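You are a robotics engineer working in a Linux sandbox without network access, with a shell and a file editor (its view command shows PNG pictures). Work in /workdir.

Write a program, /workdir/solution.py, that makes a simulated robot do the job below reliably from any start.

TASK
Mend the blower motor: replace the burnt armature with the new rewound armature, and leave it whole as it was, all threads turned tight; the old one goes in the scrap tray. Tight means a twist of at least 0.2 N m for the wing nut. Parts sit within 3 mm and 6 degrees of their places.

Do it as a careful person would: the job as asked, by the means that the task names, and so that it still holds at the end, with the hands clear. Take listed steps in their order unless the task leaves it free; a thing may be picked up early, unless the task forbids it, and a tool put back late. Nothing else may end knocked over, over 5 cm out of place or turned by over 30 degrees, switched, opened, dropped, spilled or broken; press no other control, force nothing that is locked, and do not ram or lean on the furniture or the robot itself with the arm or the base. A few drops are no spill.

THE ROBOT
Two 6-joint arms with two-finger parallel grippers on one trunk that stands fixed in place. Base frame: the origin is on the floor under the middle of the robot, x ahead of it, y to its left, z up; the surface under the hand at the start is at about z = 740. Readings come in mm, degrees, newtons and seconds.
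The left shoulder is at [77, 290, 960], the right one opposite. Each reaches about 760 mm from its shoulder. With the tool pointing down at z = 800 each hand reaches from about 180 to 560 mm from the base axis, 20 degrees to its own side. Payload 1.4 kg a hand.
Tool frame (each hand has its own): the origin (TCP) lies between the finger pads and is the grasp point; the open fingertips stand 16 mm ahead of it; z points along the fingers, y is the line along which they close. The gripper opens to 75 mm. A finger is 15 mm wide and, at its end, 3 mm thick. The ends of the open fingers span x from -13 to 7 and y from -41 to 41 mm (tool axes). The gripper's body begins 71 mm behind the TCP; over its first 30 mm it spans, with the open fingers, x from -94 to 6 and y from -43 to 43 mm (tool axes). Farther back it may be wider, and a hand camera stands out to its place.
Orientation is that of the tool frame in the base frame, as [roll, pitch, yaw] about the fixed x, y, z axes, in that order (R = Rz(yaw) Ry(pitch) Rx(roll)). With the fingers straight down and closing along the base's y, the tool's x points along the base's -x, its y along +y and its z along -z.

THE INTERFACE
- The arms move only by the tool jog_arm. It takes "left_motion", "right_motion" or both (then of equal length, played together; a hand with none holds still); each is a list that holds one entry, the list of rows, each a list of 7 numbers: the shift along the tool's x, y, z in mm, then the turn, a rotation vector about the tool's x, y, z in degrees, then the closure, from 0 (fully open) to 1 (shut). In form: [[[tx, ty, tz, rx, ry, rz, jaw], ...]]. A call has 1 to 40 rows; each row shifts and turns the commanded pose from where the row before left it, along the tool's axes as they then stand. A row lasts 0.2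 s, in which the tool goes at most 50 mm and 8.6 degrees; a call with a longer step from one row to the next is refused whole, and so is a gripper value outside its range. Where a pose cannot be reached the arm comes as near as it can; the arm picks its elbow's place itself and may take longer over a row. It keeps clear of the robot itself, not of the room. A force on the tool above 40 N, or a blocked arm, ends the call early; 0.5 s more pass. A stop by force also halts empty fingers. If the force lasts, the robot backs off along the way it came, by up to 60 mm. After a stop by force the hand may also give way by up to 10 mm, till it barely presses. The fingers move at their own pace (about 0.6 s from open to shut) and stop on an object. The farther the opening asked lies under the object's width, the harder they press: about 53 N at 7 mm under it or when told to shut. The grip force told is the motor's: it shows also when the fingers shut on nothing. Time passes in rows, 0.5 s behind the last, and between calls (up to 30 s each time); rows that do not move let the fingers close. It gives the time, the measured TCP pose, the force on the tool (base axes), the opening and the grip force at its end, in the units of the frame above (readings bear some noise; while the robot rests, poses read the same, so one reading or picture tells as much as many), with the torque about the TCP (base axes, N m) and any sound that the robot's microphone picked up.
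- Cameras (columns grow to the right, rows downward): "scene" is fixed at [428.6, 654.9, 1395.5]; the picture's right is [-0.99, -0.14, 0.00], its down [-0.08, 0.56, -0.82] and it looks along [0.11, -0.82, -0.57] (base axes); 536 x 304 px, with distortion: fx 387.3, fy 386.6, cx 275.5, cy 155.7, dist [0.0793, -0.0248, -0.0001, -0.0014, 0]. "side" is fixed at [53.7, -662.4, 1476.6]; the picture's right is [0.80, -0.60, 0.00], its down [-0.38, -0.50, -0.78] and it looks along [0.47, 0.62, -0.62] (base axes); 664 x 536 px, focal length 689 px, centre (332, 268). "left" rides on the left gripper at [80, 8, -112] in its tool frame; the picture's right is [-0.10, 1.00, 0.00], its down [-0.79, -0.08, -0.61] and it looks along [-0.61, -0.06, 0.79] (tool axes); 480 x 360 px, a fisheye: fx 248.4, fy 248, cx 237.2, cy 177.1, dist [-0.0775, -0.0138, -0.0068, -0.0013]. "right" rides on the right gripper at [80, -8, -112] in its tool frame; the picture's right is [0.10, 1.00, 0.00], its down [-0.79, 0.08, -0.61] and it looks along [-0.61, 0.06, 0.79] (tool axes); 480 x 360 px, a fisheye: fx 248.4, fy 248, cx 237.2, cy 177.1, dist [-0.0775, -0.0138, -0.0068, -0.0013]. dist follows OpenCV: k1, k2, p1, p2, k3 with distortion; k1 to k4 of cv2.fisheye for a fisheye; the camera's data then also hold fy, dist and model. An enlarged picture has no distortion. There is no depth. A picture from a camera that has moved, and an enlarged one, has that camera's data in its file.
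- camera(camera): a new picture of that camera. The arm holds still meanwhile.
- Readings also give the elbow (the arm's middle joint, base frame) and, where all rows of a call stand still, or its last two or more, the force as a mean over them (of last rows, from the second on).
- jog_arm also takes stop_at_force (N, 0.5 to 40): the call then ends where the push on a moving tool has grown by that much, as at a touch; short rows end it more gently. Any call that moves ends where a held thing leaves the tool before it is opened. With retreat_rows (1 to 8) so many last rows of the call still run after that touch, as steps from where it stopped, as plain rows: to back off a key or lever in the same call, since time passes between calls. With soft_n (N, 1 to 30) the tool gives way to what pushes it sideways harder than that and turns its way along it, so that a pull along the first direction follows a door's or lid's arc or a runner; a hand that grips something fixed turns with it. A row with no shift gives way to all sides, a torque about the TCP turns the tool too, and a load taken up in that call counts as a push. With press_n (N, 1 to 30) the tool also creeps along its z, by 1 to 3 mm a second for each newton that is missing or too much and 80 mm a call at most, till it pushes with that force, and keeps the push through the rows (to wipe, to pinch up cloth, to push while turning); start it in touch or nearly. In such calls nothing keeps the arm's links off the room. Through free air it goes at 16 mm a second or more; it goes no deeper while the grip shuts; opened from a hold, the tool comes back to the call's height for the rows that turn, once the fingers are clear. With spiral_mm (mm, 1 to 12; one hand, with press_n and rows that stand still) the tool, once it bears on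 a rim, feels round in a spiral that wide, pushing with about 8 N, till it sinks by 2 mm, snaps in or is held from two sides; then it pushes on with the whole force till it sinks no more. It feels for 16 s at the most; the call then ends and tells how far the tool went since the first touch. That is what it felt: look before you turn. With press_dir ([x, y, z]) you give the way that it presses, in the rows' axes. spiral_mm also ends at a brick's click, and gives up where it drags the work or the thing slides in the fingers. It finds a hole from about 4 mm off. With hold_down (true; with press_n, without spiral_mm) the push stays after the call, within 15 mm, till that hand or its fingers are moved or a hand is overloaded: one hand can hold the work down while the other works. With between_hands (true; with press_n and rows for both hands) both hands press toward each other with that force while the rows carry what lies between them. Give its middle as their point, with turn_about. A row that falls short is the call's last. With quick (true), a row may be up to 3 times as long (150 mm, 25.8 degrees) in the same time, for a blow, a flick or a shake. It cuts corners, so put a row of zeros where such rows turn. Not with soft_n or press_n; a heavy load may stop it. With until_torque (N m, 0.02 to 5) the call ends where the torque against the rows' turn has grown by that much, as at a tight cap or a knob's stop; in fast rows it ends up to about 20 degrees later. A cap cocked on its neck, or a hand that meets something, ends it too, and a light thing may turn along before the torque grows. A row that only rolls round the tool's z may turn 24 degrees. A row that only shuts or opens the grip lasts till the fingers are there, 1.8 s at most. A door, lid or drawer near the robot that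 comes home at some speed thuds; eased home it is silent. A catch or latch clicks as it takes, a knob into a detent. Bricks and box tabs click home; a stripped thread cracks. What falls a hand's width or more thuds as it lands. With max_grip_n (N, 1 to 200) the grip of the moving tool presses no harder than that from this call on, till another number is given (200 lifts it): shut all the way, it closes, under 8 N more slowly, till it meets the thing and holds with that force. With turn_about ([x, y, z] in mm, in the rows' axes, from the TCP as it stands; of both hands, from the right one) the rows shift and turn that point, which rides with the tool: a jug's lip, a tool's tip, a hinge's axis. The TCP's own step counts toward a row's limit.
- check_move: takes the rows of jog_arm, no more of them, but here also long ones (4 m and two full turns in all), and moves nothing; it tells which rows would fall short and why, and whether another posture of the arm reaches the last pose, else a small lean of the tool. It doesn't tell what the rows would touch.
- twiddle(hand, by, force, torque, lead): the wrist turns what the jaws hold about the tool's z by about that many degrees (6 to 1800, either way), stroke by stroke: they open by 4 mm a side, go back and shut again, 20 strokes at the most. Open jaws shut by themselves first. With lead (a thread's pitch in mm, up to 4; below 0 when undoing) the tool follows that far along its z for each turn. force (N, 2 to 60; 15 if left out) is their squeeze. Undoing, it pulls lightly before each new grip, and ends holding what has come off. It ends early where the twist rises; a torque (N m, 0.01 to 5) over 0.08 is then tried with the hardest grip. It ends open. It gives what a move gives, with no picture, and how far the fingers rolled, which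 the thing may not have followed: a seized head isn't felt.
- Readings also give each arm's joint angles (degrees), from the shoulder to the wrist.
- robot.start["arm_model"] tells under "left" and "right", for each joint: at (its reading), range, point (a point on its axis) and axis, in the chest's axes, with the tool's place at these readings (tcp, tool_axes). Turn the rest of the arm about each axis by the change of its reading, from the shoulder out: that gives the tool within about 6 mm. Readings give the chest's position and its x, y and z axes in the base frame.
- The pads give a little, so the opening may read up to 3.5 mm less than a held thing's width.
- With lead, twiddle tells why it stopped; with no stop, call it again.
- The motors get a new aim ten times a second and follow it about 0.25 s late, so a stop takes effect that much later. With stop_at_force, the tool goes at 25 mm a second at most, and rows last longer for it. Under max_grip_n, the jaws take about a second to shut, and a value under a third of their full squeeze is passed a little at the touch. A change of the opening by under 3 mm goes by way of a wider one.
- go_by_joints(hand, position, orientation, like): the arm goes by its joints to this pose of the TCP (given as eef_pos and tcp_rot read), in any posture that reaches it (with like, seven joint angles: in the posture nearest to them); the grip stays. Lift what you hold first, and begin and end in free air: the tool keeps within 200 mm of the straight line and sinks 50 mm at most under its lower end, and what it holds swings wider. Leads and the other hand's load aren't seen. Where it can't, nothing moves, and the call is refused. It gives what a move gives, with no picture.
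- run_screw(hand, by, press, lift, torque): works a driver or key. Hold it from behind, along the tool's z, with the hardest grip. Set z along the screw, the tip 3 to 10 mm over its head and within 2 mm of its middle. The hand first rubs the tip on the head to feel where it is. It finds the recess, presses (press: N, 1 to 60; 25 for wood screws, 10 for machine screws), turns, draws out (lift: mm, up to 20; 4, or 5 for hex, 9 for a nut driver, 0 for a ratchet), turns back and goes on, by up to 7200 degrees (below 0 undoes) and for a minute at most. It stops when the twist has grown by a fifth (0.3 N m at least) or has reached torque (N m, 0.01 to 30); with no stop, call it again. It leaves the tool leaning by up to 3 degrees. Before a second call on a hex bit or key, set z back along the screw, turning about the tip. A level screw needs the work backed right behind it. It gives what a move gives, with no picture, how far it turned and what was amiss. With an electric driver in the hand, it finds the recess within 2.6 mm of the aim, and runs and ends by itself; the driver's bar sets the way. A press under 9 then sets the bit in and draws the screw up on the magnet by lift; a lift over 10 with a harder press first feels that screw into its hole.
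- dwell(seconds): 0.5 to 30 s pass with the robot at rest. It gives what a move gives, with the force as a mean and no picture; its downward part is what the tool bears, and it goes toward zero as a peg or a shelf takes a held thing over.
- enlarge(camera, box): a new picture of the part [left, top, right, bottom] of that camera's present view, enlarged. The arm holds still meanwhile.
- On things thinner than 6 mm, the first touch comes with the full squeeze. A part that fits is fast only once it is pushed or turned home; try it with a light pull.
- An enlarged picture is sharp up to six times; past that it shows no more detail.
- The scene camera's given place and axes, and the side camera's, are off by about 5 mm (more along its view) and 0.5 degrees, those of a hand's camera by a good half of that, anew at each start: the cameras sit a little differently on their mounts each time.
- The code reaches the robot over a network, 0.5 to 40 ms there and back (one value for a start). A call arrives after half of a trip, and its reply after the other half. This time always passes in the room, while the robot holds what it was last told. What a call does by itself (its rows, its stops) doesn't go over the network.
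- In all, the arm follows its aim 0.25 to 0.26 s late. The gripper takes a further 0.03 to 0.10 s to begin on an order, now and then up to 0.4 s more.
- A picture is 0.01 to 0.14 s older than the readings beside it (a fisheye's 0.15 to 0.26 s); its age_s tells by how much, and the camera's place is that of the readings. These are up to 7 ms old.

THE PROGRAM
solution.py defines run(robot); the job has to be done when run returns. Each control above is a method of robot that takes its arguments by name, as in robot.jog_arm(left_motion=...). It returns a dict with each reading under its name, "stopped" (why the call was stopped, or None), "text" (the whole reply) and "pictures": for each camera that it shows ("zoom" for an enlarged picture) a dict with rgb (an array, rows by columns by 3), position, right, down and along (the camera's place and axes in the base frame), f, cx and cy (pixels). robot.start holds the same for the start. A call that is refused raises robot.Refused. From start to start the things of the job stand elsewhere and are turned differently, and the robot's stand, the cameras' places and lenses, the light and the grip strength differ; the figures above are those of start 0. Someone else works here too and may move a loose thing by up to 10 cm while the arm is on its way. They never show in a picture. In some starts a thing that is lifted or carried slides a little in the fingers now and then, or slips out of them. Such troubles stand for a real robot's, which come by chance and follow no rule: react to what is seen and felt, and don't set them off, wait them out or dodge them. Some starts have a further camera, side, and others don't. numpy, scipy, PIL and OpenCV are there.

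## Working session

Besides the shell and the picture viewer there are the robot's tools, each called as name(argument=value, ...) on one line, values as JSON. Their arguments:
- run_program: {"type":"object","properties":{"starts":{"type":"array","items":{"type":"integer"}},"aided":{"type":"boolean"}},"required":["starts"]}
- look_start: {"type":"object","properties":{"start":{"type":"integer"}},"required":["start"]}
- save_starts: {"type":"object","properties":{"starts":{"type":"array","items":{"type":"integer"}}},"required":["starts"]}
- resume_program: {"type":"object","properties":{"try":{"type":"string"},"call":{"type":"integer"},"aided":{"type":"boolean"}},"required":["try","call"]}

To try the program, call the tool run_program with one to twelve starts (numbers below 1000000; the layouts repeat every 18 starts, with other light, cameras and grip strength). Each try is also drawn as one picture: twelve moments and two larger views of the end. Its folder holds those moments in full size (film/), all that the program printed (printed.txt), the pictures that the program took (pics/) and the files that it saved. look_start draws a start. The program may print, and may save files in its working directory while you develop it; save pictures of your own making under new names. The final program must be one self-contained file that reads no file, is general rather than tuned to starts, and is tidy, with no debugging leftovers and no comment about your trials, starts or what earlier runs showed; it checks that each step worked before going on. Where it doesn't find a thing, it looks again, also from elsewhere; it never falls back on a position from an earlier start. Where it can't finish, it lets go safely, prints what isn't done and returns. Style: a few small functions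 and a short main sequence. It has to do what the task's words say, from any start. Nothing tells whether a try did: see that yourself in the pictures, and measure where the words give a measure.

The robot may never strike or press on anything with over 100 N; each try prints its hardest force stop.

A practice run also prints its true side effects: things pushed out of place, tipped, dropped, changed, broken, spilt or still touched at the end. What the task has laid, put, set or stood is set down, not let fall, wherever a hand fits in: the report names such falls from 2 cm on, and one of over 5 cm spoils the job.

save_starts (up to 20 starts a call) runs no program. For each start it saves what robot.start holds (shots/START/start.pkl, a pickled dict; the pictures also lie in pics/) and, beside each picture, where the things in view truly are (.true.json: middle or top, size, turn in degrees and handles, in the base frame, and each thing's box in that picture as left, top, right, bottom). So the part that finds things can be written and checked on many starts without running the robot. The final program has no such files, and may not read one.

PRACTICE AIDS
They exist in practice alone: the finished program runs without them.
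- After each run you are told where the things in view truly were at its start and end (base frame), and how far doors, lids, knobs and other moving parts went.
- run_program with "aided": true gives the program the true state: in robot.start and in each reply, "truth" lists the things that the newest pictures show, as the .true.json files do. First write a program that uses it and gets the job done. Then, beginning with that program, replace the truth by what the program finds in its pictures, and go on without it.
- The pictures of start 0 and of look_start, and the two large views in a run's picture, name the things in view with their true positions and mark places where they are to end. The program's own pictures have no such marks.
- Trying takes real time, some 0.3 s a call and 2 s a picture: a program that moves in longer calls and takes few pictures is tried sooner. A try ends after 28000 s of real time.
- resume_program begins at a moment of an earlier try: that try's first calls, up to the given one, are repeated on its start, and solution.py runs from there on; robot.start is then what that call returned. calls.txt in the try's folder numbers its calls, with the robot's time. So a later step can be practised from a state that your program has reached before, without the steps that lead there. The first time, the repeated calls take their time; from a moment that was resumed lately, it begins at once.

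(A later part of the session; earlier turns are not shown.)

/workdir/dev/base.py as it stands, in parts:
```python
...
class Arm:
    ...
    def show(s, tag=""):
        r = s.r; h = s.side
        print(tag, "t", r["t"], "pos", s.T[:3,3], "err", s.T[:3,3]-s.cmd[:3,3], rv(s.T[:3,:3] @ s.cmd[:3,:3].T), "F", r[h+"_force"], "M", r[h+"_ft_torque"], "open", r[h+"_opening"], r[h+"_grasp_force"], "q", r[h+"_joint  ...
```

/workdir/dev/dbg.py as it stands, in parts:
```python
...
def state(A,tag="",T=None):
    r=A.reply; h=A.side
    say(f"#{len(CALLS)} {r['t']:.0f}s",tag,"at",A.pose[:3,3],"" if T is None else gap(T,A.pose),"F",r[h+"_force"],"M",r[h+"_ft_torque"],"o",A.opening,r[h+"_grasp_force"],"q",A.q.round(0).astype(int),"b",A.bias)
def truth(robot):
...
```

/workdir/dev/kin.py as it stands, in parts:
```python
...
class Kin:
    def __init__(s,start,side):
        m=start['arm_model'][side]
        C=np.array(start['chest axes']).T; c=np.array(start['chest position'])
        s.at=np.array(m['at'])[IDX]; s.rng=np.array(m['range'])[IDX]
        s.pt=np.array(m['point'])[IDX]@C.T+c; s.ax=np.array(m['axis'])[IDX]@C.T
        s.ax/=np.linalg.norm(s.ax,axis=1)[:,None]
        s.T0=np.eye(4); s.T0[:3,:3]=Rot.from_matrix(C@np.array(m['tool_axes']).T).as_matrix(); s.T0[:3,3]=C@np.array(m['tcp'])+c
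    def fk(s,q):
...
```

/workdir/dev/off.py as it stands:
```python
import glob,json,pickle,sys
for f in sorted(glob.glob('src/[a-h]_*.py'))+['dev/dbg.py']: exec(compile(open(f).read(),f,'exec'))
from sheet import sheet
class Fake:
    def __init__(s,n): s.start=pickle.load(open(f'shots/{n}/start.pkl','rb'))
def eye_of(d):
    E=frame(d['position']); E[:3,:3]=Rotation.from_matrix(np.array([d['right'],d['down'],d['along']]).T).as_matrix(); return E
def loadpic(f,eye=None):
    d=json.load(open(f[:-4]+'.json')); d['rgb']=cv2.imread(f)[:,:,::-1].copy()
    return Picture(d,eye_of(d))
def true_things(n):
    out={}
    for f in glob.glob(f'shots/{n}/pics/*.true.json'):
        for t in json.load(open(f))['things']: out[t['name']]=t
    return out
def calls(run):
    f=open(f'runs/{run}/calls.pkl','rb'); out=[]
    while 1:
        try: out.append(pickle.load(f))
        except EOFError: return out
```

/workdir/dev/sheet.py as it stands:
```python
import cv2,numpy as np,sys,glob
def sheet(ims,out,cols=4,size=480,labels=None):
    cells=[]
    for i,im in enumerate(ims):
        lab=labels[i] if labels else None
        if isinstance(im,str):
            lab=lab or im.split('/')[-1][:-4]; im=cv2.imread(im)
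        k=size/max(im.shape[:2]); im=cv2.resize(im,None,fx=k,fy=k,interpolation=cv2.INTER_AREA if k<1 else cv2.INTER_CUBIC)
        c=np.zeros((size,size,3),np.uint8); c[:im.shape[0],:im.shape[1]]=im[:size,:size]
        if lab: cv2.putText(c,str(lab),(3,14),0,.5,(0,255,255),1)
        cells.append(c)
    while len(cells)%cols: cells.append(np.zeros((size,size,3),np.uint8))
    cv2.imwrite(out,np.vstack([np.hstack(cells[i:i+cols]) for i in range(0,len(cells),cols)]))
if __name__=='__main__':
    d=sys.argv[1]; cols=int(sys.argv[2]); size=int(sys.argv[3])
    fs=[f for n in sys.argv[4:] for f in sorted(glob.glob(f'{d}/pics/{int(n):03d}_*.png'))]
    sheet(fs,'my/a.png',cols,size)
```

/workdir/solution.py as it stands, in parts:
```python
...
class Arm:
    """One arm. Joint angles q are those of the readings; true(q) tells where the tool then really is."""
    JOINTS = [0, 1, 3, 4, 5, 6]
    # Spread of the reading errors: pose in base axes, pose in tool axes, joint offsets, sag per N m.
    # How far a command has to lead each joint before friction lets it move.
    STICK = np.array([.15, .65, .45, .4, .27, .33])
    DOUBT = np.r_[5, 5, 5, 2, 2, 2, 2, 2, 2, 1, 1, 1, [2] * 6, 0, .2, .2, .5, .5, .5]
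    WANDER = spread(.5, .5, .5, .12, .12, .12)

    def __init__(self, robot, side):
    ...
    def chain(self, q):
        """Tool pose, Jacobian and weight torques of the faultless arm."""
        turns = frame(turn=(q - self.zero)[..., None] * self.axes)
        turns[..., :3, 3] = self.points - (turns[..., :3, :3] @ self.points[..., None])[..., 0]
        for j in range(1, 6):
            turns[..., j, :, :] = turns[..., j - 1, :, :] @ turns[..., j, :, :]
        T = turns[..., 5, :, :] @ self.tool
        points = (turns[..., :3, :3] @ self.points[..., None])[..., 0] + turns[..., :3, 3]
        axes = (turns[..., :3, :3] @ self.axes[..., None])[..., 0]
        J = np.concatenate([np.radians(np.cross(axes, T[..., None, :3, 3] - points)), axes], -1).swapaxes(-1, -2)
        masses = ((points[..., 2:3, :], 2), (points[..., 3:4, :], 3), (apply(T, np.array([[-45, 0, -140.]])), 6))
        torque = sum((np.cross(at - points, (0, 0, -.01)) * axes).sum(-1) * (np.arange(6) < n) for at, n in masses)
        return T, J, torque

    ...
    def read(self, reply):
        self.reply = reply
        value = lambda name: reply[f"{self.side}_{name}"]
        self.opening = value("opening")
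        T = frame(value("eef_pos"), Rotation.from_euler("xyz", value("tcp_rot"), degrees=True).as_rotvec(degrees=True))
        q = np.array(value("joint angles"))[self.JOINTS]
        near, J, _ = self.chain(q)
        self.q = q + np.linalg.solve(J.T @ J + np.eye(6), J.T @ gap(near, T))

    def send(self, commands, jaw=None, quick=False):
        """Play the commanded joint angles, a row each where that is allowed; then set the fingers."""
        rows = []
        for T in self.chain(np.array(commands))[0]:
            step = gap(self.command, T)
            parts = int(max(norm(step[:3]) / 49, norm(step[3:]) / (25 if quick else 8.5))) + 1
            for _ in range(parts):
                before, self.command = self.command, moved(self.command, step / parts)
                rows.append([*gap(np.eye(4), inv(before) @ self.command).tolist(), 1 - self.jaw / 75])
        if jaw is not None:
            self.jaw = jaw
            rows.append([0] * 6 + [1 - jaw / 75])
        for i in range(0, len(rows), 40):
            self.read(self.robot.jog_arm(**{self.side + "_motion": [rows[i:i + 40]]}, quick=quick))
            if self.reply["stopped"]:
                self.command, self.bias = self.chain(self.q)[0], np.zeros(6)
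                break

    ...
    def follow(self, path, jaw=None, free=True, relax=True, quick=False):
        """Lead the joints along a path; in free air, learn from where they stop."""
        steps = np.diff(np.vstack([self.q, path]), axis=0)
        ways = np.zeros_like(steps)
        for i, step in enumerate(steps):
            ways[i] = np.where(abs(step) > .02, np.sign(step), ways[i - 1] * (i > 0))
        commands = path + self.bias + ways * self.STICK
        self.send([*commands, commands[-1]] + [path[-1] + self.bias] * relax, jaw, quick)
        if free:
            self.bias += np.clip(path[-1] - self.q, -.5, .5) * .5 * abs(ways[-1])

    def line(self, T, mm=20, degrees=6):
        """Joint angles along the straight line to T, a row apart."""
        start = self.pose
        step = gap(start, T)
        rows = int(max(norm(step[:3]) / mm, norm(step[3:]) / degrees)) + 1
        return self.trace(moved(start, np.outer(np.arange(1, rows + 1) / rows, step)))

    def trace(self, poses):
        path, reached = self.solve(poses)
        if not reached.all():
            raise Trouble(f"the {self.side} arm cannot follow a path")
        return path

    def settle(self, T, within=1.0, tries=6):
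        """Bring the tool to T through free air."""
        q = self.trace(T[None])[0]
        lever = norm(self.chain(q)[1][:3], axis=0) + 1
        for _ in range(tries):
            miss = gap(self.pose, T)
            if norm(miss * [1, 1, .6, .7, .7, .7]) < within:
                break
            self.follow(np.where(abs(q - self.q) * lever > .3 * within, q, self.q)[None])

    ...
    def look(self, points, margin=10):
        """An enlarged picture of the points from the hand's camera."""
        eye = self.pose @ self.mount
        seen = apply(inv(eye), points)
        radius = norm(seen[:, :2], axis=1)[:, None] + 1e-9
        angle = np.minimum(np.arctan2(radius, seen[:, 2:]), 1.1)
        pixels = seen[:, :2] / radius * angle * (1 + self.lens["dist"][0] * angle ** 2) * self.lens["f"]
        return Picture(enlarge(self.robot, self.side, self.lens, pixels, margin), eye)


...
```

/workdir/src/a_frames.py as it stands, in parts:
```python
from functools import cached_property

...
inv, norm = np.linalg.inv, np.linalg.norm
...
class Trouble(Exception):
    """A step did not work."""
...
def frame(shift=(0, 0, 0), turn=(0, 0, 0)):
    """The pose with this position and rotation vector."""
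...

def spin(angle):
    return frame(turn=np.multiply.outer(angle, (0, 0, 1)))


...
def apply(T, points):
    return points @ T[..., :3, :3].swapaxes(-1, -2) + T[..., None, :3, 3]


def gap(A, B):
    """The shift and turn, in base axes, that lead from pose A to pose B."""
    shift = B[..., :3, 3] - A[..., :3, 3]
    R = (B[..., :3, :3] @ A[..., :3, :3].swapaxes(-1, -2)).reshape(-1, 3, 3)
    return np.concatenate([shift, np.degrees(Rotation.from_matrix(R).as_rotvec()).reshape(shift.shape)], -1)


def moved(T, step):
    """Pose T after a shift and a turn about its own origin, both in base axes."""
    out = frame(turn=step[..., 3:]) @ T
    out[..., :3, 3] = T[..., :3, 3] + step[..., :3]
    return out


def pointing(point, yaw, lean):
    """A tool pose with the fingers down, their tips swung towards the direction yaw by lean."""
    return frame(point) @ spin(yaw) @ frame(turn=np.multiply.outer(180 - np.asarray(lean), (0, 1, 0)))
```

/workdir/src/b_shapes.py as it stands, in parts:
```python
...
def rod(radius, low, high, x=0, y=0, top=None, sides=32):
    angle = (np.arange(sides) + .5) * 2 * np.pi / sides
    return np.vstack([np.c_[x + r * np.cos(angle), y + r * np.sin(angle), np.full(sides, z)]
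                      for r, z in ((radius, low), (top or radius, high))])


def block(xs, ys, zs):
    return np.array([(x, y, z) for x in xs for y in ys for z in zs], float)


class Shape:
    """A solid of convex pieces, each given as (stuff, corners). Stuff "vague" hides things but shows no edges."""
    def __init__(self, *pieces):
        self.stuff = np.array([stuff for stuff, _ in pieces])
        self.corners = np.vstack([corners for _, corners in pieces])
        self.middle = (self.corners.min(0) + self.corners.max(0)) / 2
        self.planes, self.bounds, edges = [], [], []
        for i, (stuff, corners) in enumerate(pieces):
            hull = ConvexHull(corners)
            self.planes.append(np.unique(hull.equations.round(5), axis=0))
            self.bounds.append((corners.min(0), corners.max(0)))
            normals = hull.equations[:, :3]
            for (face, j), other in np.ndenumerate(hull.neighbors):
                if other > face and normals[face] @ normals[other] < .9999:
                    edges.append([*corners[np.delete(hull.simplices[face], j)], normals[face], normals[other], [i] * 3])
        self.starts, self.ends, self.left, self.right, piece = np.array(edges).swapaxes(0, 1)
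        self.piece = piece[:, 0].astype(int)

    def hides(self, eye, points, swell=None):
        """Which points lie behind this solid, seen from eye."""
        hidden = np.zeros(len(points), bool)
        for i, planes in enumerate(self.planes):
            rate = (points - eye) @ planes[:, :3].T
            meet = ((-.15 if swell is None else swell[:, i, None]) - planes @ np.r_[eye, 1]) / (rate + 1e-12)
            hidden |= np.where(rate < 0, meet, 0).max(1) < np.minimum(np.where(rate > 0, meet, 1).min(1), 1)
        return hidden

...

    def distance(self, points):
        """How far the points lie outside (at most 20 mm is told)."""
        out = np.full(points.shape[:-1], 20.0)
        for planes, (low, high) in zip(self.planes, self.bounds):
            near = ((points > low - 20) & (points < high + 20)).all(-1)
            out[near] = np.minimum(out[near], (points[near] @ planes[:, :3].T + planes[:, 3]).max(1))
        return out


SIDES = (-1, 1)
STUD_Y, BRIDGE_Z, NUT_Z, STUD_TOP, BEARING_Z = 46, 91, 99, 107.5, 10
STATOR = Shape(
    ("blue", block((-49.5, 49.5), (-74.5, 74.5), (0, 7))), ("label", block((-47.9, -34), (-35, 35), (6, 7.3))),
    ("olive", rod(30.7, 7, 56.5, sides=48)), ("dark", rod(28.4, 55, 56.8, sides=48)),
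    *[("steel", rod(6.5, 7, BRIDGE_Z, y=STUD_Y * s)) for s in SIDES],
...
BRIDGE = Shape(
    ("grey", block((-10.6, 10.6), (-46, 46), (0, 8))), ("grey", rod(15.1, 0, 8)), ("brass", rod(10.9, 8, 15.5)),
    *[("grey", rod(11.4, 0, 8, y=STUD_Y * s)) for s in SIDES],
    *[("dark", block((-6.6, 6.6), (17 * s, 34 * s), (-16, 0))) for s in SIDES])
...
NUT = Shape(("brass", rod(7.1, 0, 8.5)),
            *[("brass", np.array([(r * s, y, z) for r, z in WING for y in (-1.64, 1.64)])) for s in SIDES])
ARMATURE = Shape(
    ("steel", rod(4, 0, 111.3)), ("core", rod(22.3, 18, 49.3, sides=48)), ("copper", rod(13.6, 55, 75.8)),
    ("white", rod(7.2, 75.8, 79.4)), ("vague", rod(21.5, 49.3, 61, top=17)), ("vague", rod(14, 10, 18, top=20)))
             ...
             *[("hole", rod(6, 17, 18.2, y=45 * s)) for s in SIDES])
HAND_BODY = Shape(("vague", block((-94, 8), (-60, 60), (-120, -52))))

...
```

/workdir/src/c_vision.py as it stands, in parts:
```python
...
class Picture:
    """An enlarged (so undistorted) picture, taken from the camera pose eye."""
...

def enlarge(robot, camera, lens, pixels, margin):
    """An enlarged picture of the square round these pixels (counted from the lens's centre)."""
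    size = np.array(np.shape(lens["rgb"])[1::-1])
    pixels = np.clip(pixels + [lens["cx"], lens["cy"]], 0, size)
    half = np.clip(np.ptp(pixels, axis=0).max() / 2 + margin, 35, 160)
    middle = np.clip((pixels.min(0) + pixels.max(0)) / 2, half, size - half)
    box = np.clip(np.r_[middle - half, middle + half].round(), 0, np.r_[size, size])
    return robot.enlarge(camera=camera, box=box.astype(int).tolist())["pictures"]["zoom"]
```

```bash
cd /workdir && cp -r src src_v1 && python3 - <<'E'
import re
p='src/b_shapes.py'; s=open(p).read()
s=s.replace('''        self.planes, self.bounds, edges = [], [], []
        for i, (stuff, corners) in enumerate(pieces):
            hull = ConvexHull(corners)
''','''        self.planes, self.bounds, self.faces, edges = [], [], [], []
        for i, (stuff, corners) in enumerate(pieces):
            hull = ConvexHull(corners)
            self.faces.extend(corners[hull.simplices])
''')
s=s.replace('''        self.piece = piece[:, 0].astype(int)
''','''        self.piece = piece[:, 0].astype(int)

    @cached_property
    def surface(self):
        """Points all over the faces."""
        mix = np.array([(i, j, 16 - i - j) for i in range(17) for j in range(17 - i)]) / 16
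        points = (mix @ np.array(self.faces)).reshape(-1, 3)
        cells = points // (norm(np.ptp(points, axis=0)) / 16)
        return np.vstack([self.corners[::1 + len(self.corners) // 130], points[np.unique(cells, axis=0, return_index=True)[1]]])
''')
a=s.index('    def distance(self'); b=s.index('SIDES = ')
s=s[:a]+'''    def distance(self, points):
        """How far the points lie outside, up to FAR."""
        out = np.full(points.shape[:-1], FAR)
        close = (abs(points - self.middle) < np.ptp(self.corners, axis=0) / 2 + FAR).all(-1)
        points, least = points[close], out[close]
        for planes, (low, high) in zip(self.planes, self.bounds):
            near = ((points > low - FAR) & (points < high + FAR)).all(-1)
            least[near] = np.minimum(least[near], (points[near] @ planes[:, :3].T + planes[:, 3]).max(1))
        out[close] = least
        return out


FAR = 25.0
'''+s[b:]
a=s.index('HAND_BODY = ')
s=s[:a]+'''TRAY = Shape(("red", block((-54, 54), (-79, 79), (0, 4))),
             *[("red", block((52 * s, 55 * s), (-80, 80), (0, 30))) for s in SIDES],
             *[("red", block((-55, 55), (77 * s, 80 * s), (0, 30))) for s in SIDES])
LEAFLET = Shape(("card", np.array([(x + t, y, z) for x, z in ((-96, 0), (94, 265)) for y in (-210, 210) for t in (0, 2)])))
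PALM = Shape(("vague", block((-94, 8), (-55, 55), (-120, -56))))
WRIST = Shape(("vague", rod(60, -270, -120, x=-45, sides=8)), ("vague", block((0, 105), (-28, 28), (-138, -102))))


@cache
def fingers(opening):
    levels = [(16, -.3, 2.75), (-9.4, .67, 7.34), (-60, 4.1, 28.7)]
    return Shape(*[("rubber", np.array([
        (x, s * (opening / 2 + y), z) for z, inner, outer in pair
        for x, y in ((6.5, inner), (6.5, outer), (.9 * z - 20.2, inner), (.9 * z - 20.2, inner + 2))]))
        for s in SIDES for pair in (levels[:2], levels[1:])])


class Thing:
    """A solid and where it is believed to be: by itself, or riding on a base (another thing or an arm)."""

    def __init__(self, name, shape, place=None, base=None):
        self.name, self.shape, self.place, self.base = name, shape, place, base

    @property
    def pose(self):
        return self.base.pose @ self.place if self.base else self.place

    def put(self, pose, base=None):
        self.place, self.base = inv(base.pose) @ pose if base else pose, base

    @property
    def middle(self):
        return apply(self.pose, self.shape.middle[None])[0]

    @property
    def corners(self):
        return apply(self.pose, self.shape.corners)
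'''
open(p,'w').write(s)
p='src/a_frames.py'; s=open(p).read()
s=s.replace("from functools import cached_property","from functools import cache, cached_property")
open(p,'w').write(s)
p='src/c_vision.py'; s=open(p).read()
s=s[:s.index("\n\ndef enlarge(")]
open(p,'w').write(s)
E
cat > src/d_arm.py <<'E'


# ---------------------------------------------------------------- the arms

class Arm:
    """One arm. Joint angles q are those of the readings; true(q) tells where the tool then really is."""
    JOINTS = [0, 1, 3, 4, 5, 6]
    MID = np.array([25, 45, 60, 60, 90, 0.])
    # How far a command has to lead each joint before friction lets it move.
    STICK = np.array([.15, .65, .45, .4, .27, .33])
    # Spread of the reading errors: pose in base axes, pose in tool axes, joint offsets, sag per N m.
    DOUBT = np.r_[5, 5, 5, 2, 2, 2, 2, 2, 2, 1, 1, 1, [2] * 6, 0, .2, .2, .5, .5, .5]

    def __init__(self, robot, side):
        self.robot, self.side, self.outward = robot, side, 1 if side == "left" else -1
        start = robot.start
        model = start["arm_model"][side]
        chest = frame(start["chest position"]) @ from_axes(start["chest axes"])
        self.zero, self.range, points, axes = (np.array(model[k])[self.JOINTS] for k in ("at", "range", "point", "axis"))
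        self.range[2, 0] = 20
        self.points, self.axes = apply(chest, points), axes @ chest[:3, :3].T / norm(axes, axis=1)[:, None]
        self.tool = chest @ frame(model["tcp"]) @ from_axes(model["tool_axes"])
        self.errors, self.load = np.zeros(len(self.DOUBT)), None
        self.read(start)
        self.command, self.bias, self.jaw = self.chain(self.q)[0], np.zeros(6), min(self.opening, 75)
        self.lens = lens = start["pictures"][side]
        self.mount = inv(self.pose) @ frame(lens["position"]) @ from_axes([lens[k] for k in ("right", "down", "along")])
        self.looked_from, self.knows_mount = self.q, False

    def chain(self, q):
        """Tool pose, Jacobian and weight torques of the faultless arm."""
        turns = frame(turn=(q - self.zero)[..., None] * self.axes)
        turns[..., :3, 3] = self.points - (turns[..., :3, :3] @ self.points[..., None])[..., 0]
        for j in range(1, 6):
            turns[..., j, :, :] = turns[..., j - 1, :, :] @ turns[..., j, :, :]
        T = turns[..., 5, :, :] @ self.tool
        points = (turns[..., :3, :3] @ self.points[..., None])[..., 0] + turns[..., :3, 3]
        axes = (turns[..., :3, :3] @ self.axes[..., None])[..., 0]
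        J = np.concatenate([np.radians(np.cross(axes, T[..., None, :3, 3] - points)), axes], -1).swapaxes(-1, -2)
        masses = ((points[..., 2:3, :], 2), (points[..., 3:4, :], 3), (apply(T, np.array([[-45, 0, -140.]])), 6))
        torque = sum((np.cross(at - points, (0, 0, -.01)) * axes).sum(-1) * (np.arange(6) < n) for at, n in masses)
        return T, J, torque

    def true(self, q, torque=None):
        e = self.errors
        bent = q + e[12:18] + e[18:24] * (self.chain(q)[2] if torque is None else torque)
        return moved(self.chain(bent)[0] @ frame(e[6:9], e[9:12]), e[:6])

    @property
    def pose(self):
        return self.true(self.q)

    @property
    def sensitivity(self):
        """How the true pose changes with the reading errors."""
        T, J, torque = self.chain(self.q)
        return np.hstack([np.eye(6), np.kron(np.eye(2), T[:3, :3]), J, J * torque])

    def solve(self, T):
        """Joint angles that bring the tool truly to T, or near; and how far inside their range they lie (-1: short)."""
        q = np.broadcast_to(self.MID, T.shape[:-2] + (6,))
        weight = np.array([1, 1, 1, 4, 4, 4])
        for _ in range(12):
            _, J, torque = self.chain(q)
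            J, miss = J * weight[:, None], gap(self.true(q, torque), T) * weight
            step = np.linalg.solve(J.swapaxes(-1, -2) @ J + .01 * np.eye(6), J.swapaxes(-1, -2) @ miss[..., None])[..., 0]
            q = np.clip(q + step / np.maximum(1, abs(step).max(-1, keepdims=True) / 30), *(self.range + [1, -1]).T)
        return q, np.where(norm(miss, axis=-1) < 1, abs(q[..., None] - self.range).min((-1, -2)), -1)

    def trace(self, poses):
        path, ease = self.solve(poses)
        if np.min(ease) < 0:
            raise Trouble(f"the {self.side} arm cannot follow a path")
        return path

    def line(self, T, mm=20, degrees=6):
        """Joint angles along the straight line to T, a row apart."""
        start = self.pose
        step = gap(start, T)
        rows = int(max(norm(step[:3]) / mm, norm(step[3:]) / degrees)) + 1
        return self.trace(moved(start, np.outer(np.arange(1, rows + 1) / rows, step)))

    def read(self, reply):
        value = lambda name: reply[f"{self.side}_{name}"]
        self.reply, self.opening, self.twist = reply, value("opening"), value("ft_torque")[2]
        T = frame(value("eef_pos"), Rotation.from_euler("xyz", value("tcp_rot"), degrees=True).as_rotvec(degrees=True))
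        q = np.array(value("joint angles"))[self.JOINTS]
        near, J, _ = self.chain(q)
        self.q = q + np.linalg.solve(J.T @ J + np.eye(6), J.T @ gap(near, T))

    def send(self, commands, jaw=None, **options):
        """Play the commanded joint angles, a row each where that is allowed; then set the fingers."""
        rows = []
        for T in self.chain(np.array(commands))[0]:
            step = gap(self.command, T)
            parts = int(max(norm(step[:3]) / 49, norm(step[3:]) / (25 if options.get("quick") else 8.5))) + 1
            for _ in range(parts):
                before, self.command = self.command, moved(self.command, step / parts)
                rows.append([*gap(np.eye(4), inv(before) @ self.command).tolist(), 1 - self.jaw / 75])
        if jaw is not None:
            self.jaw = jaw
            rows.append([0] * 6 + [1 - jaw / 75])
        for i in range(0, len(rows), 40):
            self.read(self.robot.jog_arm(**{self.side + "_motion": [rows[i:i + 40]]}, **options))
            if self.reply["stopped"]:
                self.command, self.bias = self.chain(self.q)[0], np.zeros(6)
                break

    def follow(self, path, jaw=None, free=True, relax=True, **options):
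        """Lead the joints along a path; in free air, learn from where they stop."""
        steps = np.diff(np.vstack([self.q, path]), axis=0)
        ways = np.zeros_like(steps)
        for i, step in enumerate(steps):
            ways[i] = np.where(abs(step) > .02, np.sign(step), ways[i - 1] * (i > 0))
        commands = path + self.bias + ways * self.STICK
        self.send([*commands, commands[-1]] + [path[-1] + self.bias] * relax, jaw, **options)
        if free and not self.reply["stopped"]:
            self.bias += np.clip(path[-1] - self.q, -.5, .5) * .5 * abs(ways[-1])

    def settle(self, T, within=1.0, tries=6):
        """Bring the tool to T through free air."""
        q = self.trace(T)
        lever = norm(self.chain(q)[1][:3], axis=0) + 1
        for _ in range(tries):
            if norm(gap(self.pose, T) * [1, 1, .6, .7, .7, .7]) < within:
                break
            self.follow(np.where(abs(q - self.q) * lever > .3 * within, q, self.q)[None])

    def grip(self, opening):
        self.send([self.q + self.bias], opening)

    @property
    def hand(self):
        return [Thing("fingers", fingers(round(self.opening)), self.pose), Thing("palm", PALM, self.pose)]

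    def look(self, points, margin=10):
        """An enlarged picture of the points from the hand's camera."""
        eye, lens = self.pose @ self.mount, self.lens
        seen = apply(inv(eye), points)
        radius = norm(seen[:, :2], axis=1)[:, None] + 1e-9
        angle = np.minimum(np.arctan2(radius, seen[:, 2:]), 1.1)
        pixels = np.clip(seen[:, :2] / radius * angle * (1 + lens["dist"][0] * angle ** 2) * lens["f"], -165, 165)
        half = np.clip(np.ptp(pixels, axis=0).max() / 2 + margin, 35, 165)
        middle = np.clip((pixels.min(0) + pixels.max(0)) / 2, half - 165, 165 - half) + [lens["cx"], lens["cy"]]
        box = np.clip(np.r_[middle - half, middle + half].round(), 0, np.tile(np.shape(lens["rgb"])[1::-1], 2))
        return Picture(self.robot.enlarge(camera=self.side, box=box.astype(int).tolist())["pictures"]["zoom"], eye)
E
python3 - <<'E'
p='/workdir/src/a_frames.py'; s=open(p).read()
s=s.replace('''def spin(angle):''','''def from_axes(axes):
    return frame(turn=Rotation.from_matrix(np.transpose(axes)).as_rotvec(degrees=True))


def spin(angle):''')
open(p,'w').write(s)
E
PYTHONPATH=$PYTHONPATH:dev python3 -c "
exec(open('dev/off.py').read())
for n in (0,1,2,3,7,11,1000):
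  for s in ('left','right'):
    A=Arm(Fake(n),s); print(n,s,gap(np.eye(4),A.mount), A.lens['f'],A.lens['cx'],A.lens['cy'],A.lens['rgb'].shape)
print([len(x.surface) for x in (fingers(45),PALM,WRIST,NUT,BRIDGE,ARMATURE)])
t=time.time(); T=pointing((497,-24,850),np.arange(-180,180,15.)[:,None],np.arange(0,60,10.)); q,e=A.solve(T); print(time.time()-t); print(e.round().astype(int).T)
t=time.time(); A.solve(T[0,0]); print(time.time()-t)
t=time.time(); A.solve(np.tile(T,(20,1,1,1))); print(time.time()-t)
"; grep mount runs/01[4-8]*/log.txt
```

```text
0 left [  80.06   10.02 -111.44  -28.44  -31.34   91.79] 248.4 237.2 177.1 (360, 480, 3)
0 right [  80.74   -7.67 -112.75  -30.55  -27.67   81.06] 248.4 237.2 177.1 (360, 480, 3)
1 left [  80.49    8.99 -111.55  -28.47  -31.37   91.85] 248.4 237.2 177.1 (360, 480, 3)
1 right [  80.51   -8.38 -112.21  -30.6   -27.66   81.13] 248.4 237.2 177.1 (360, 480, 3)
2 left [  81.9     7.92 -111.31  -28.31  -31.33   91.84] 248.4 237.2 177.1 (360, 480, 3)
2 right [  80.28   -8.06 -112.43  -30.52  -27.7    81.14] 248.4 237.2 177.1 (360, 480, 3)
3 left [  78.37    7.74 -111.14  -28.47  -31.48   91.72] 248.4 237.2 177.1 (360, 480, 3)
3 right [  79.84   -7.27 -112.39  -30.57  -27.87   81.02] 248.4 237.2 177.1 (360, 480, 3)
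7 left [  81.54    7.51 -111.17  -28.39  -31.35   91.72] 248.4 237.2 177.1 (360, 480, 3)
7 right [  80.14   -8.19 -112.57  -30.52  -27.73   81.09] 248.4 237.2 177.1 (360, 480, 3)
11 left [  78.98    8.96 -111.24  -28.44  -31.41   91.81] 248.4 237.2 177.1 (360, 480, 3)
11 right [  80.29   -7.48 -112.65  -30.58  -27.76   81.12] 248.4 237.2 177.1 (360, 480, 3)
1000 left [  81.19    9.64 -111.26  -28.31  -31.28   91.7 ] 248.4 237.2 177.1 (360, 480, 3)
1000 right [  80.32   -8.05 -112.67  -30.5   -27.67   81.06] 248.4 237.2 177.1 (360, 480, 3)
[260, 482, 376, 308, 274, 356]
0.023101806640625
[[-1 -1 -1 -1 -1 -1 -1 10  3 -1 -1 -1 -1 -1 -1 -1 -1 -1 -1 -1 -1  9  5 -1]
 [-1 -1 -1 -1 -1 -1 -1 -1  1  1 -1 -1 -1 -1 -1 -1 -1 -1 -1  1  2 -1 -1 -1]
 [-1 -1 -1 -1 -1 -1 -1 -1 -1 11 21 29 35 38 40 39 36 31 24 15  2 -1 -1 -1]
 [-1 -1 -1 -1 -1 -1 -1 -1 -1 16 32 44 52 58 60 59 54 47 36 21 -1 -1 -1 -1]
 [-1 -1 -1 -1 -1 -1 -1 -1 -1 18 40 57 65 74 76 75 68 59 46 26 -1 -1 -1 -1]
 [-1 -1 -1 -1 -1 -1 -1 -1 -1 19 41 48 59 69 67 68 63 51 43 29 -1 -1 -1 -1]]
0.0063512325286865234
0.3281693458557129
runs/014_start0/log.txt:mount [ 2.68 -0.53 -1.39  0.22  0.03  0.05] 0.93485755 [  82.04    7.54 -114.16]
runs/014_start3/log.txt:mount [ 0.64 -0.98  2.68 -0.17  0.22 -0.04] 0.9697959 [  82.24    8.37 -109.77]
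runs/015_start0/log.txt:mount [ 2.67 -0.53 -1.42  0.21  0.03  0.06] 0.93211794 [  82.03    7.56 -114.17]
runs/015_start3/log.txt:mount [ 0.64 -0.98  2.68 -0.17  0.22 -0.04] 0.9730188 [  82.24    8.37 -109.77]
runs/016_start0/log.txt:mount [ 2.67 -0.53 -1.4   0.24  0.05  0.05] 0.9383156 [  82.09    7.55 -114.12]
runs/016_start3/log.txt:mount [ 0.64 -0.97  2.68 -0.17  0.22 -0.04] 0.9682056 [  82.25    8.36 -109.77]
runs/017_start3/log.txt:mount [ 0.64 -0.97  2.68 -0.17  0.22 -0.04] 0.97038615 [  82.24    8.37 -109.77]
runs/018_start0/log.txt:mount [ 2.67 -0.53 -1.41  0.23  0.05  0.06] 0.9339421 [  82.08    7.57 -114.13]
runs/018_start3/log.txt:mount [ 0.64 -0.96  2.69 -0.17  0.22 -0.04] 0.9707325 [  82.24    8.36 -109.76]
```

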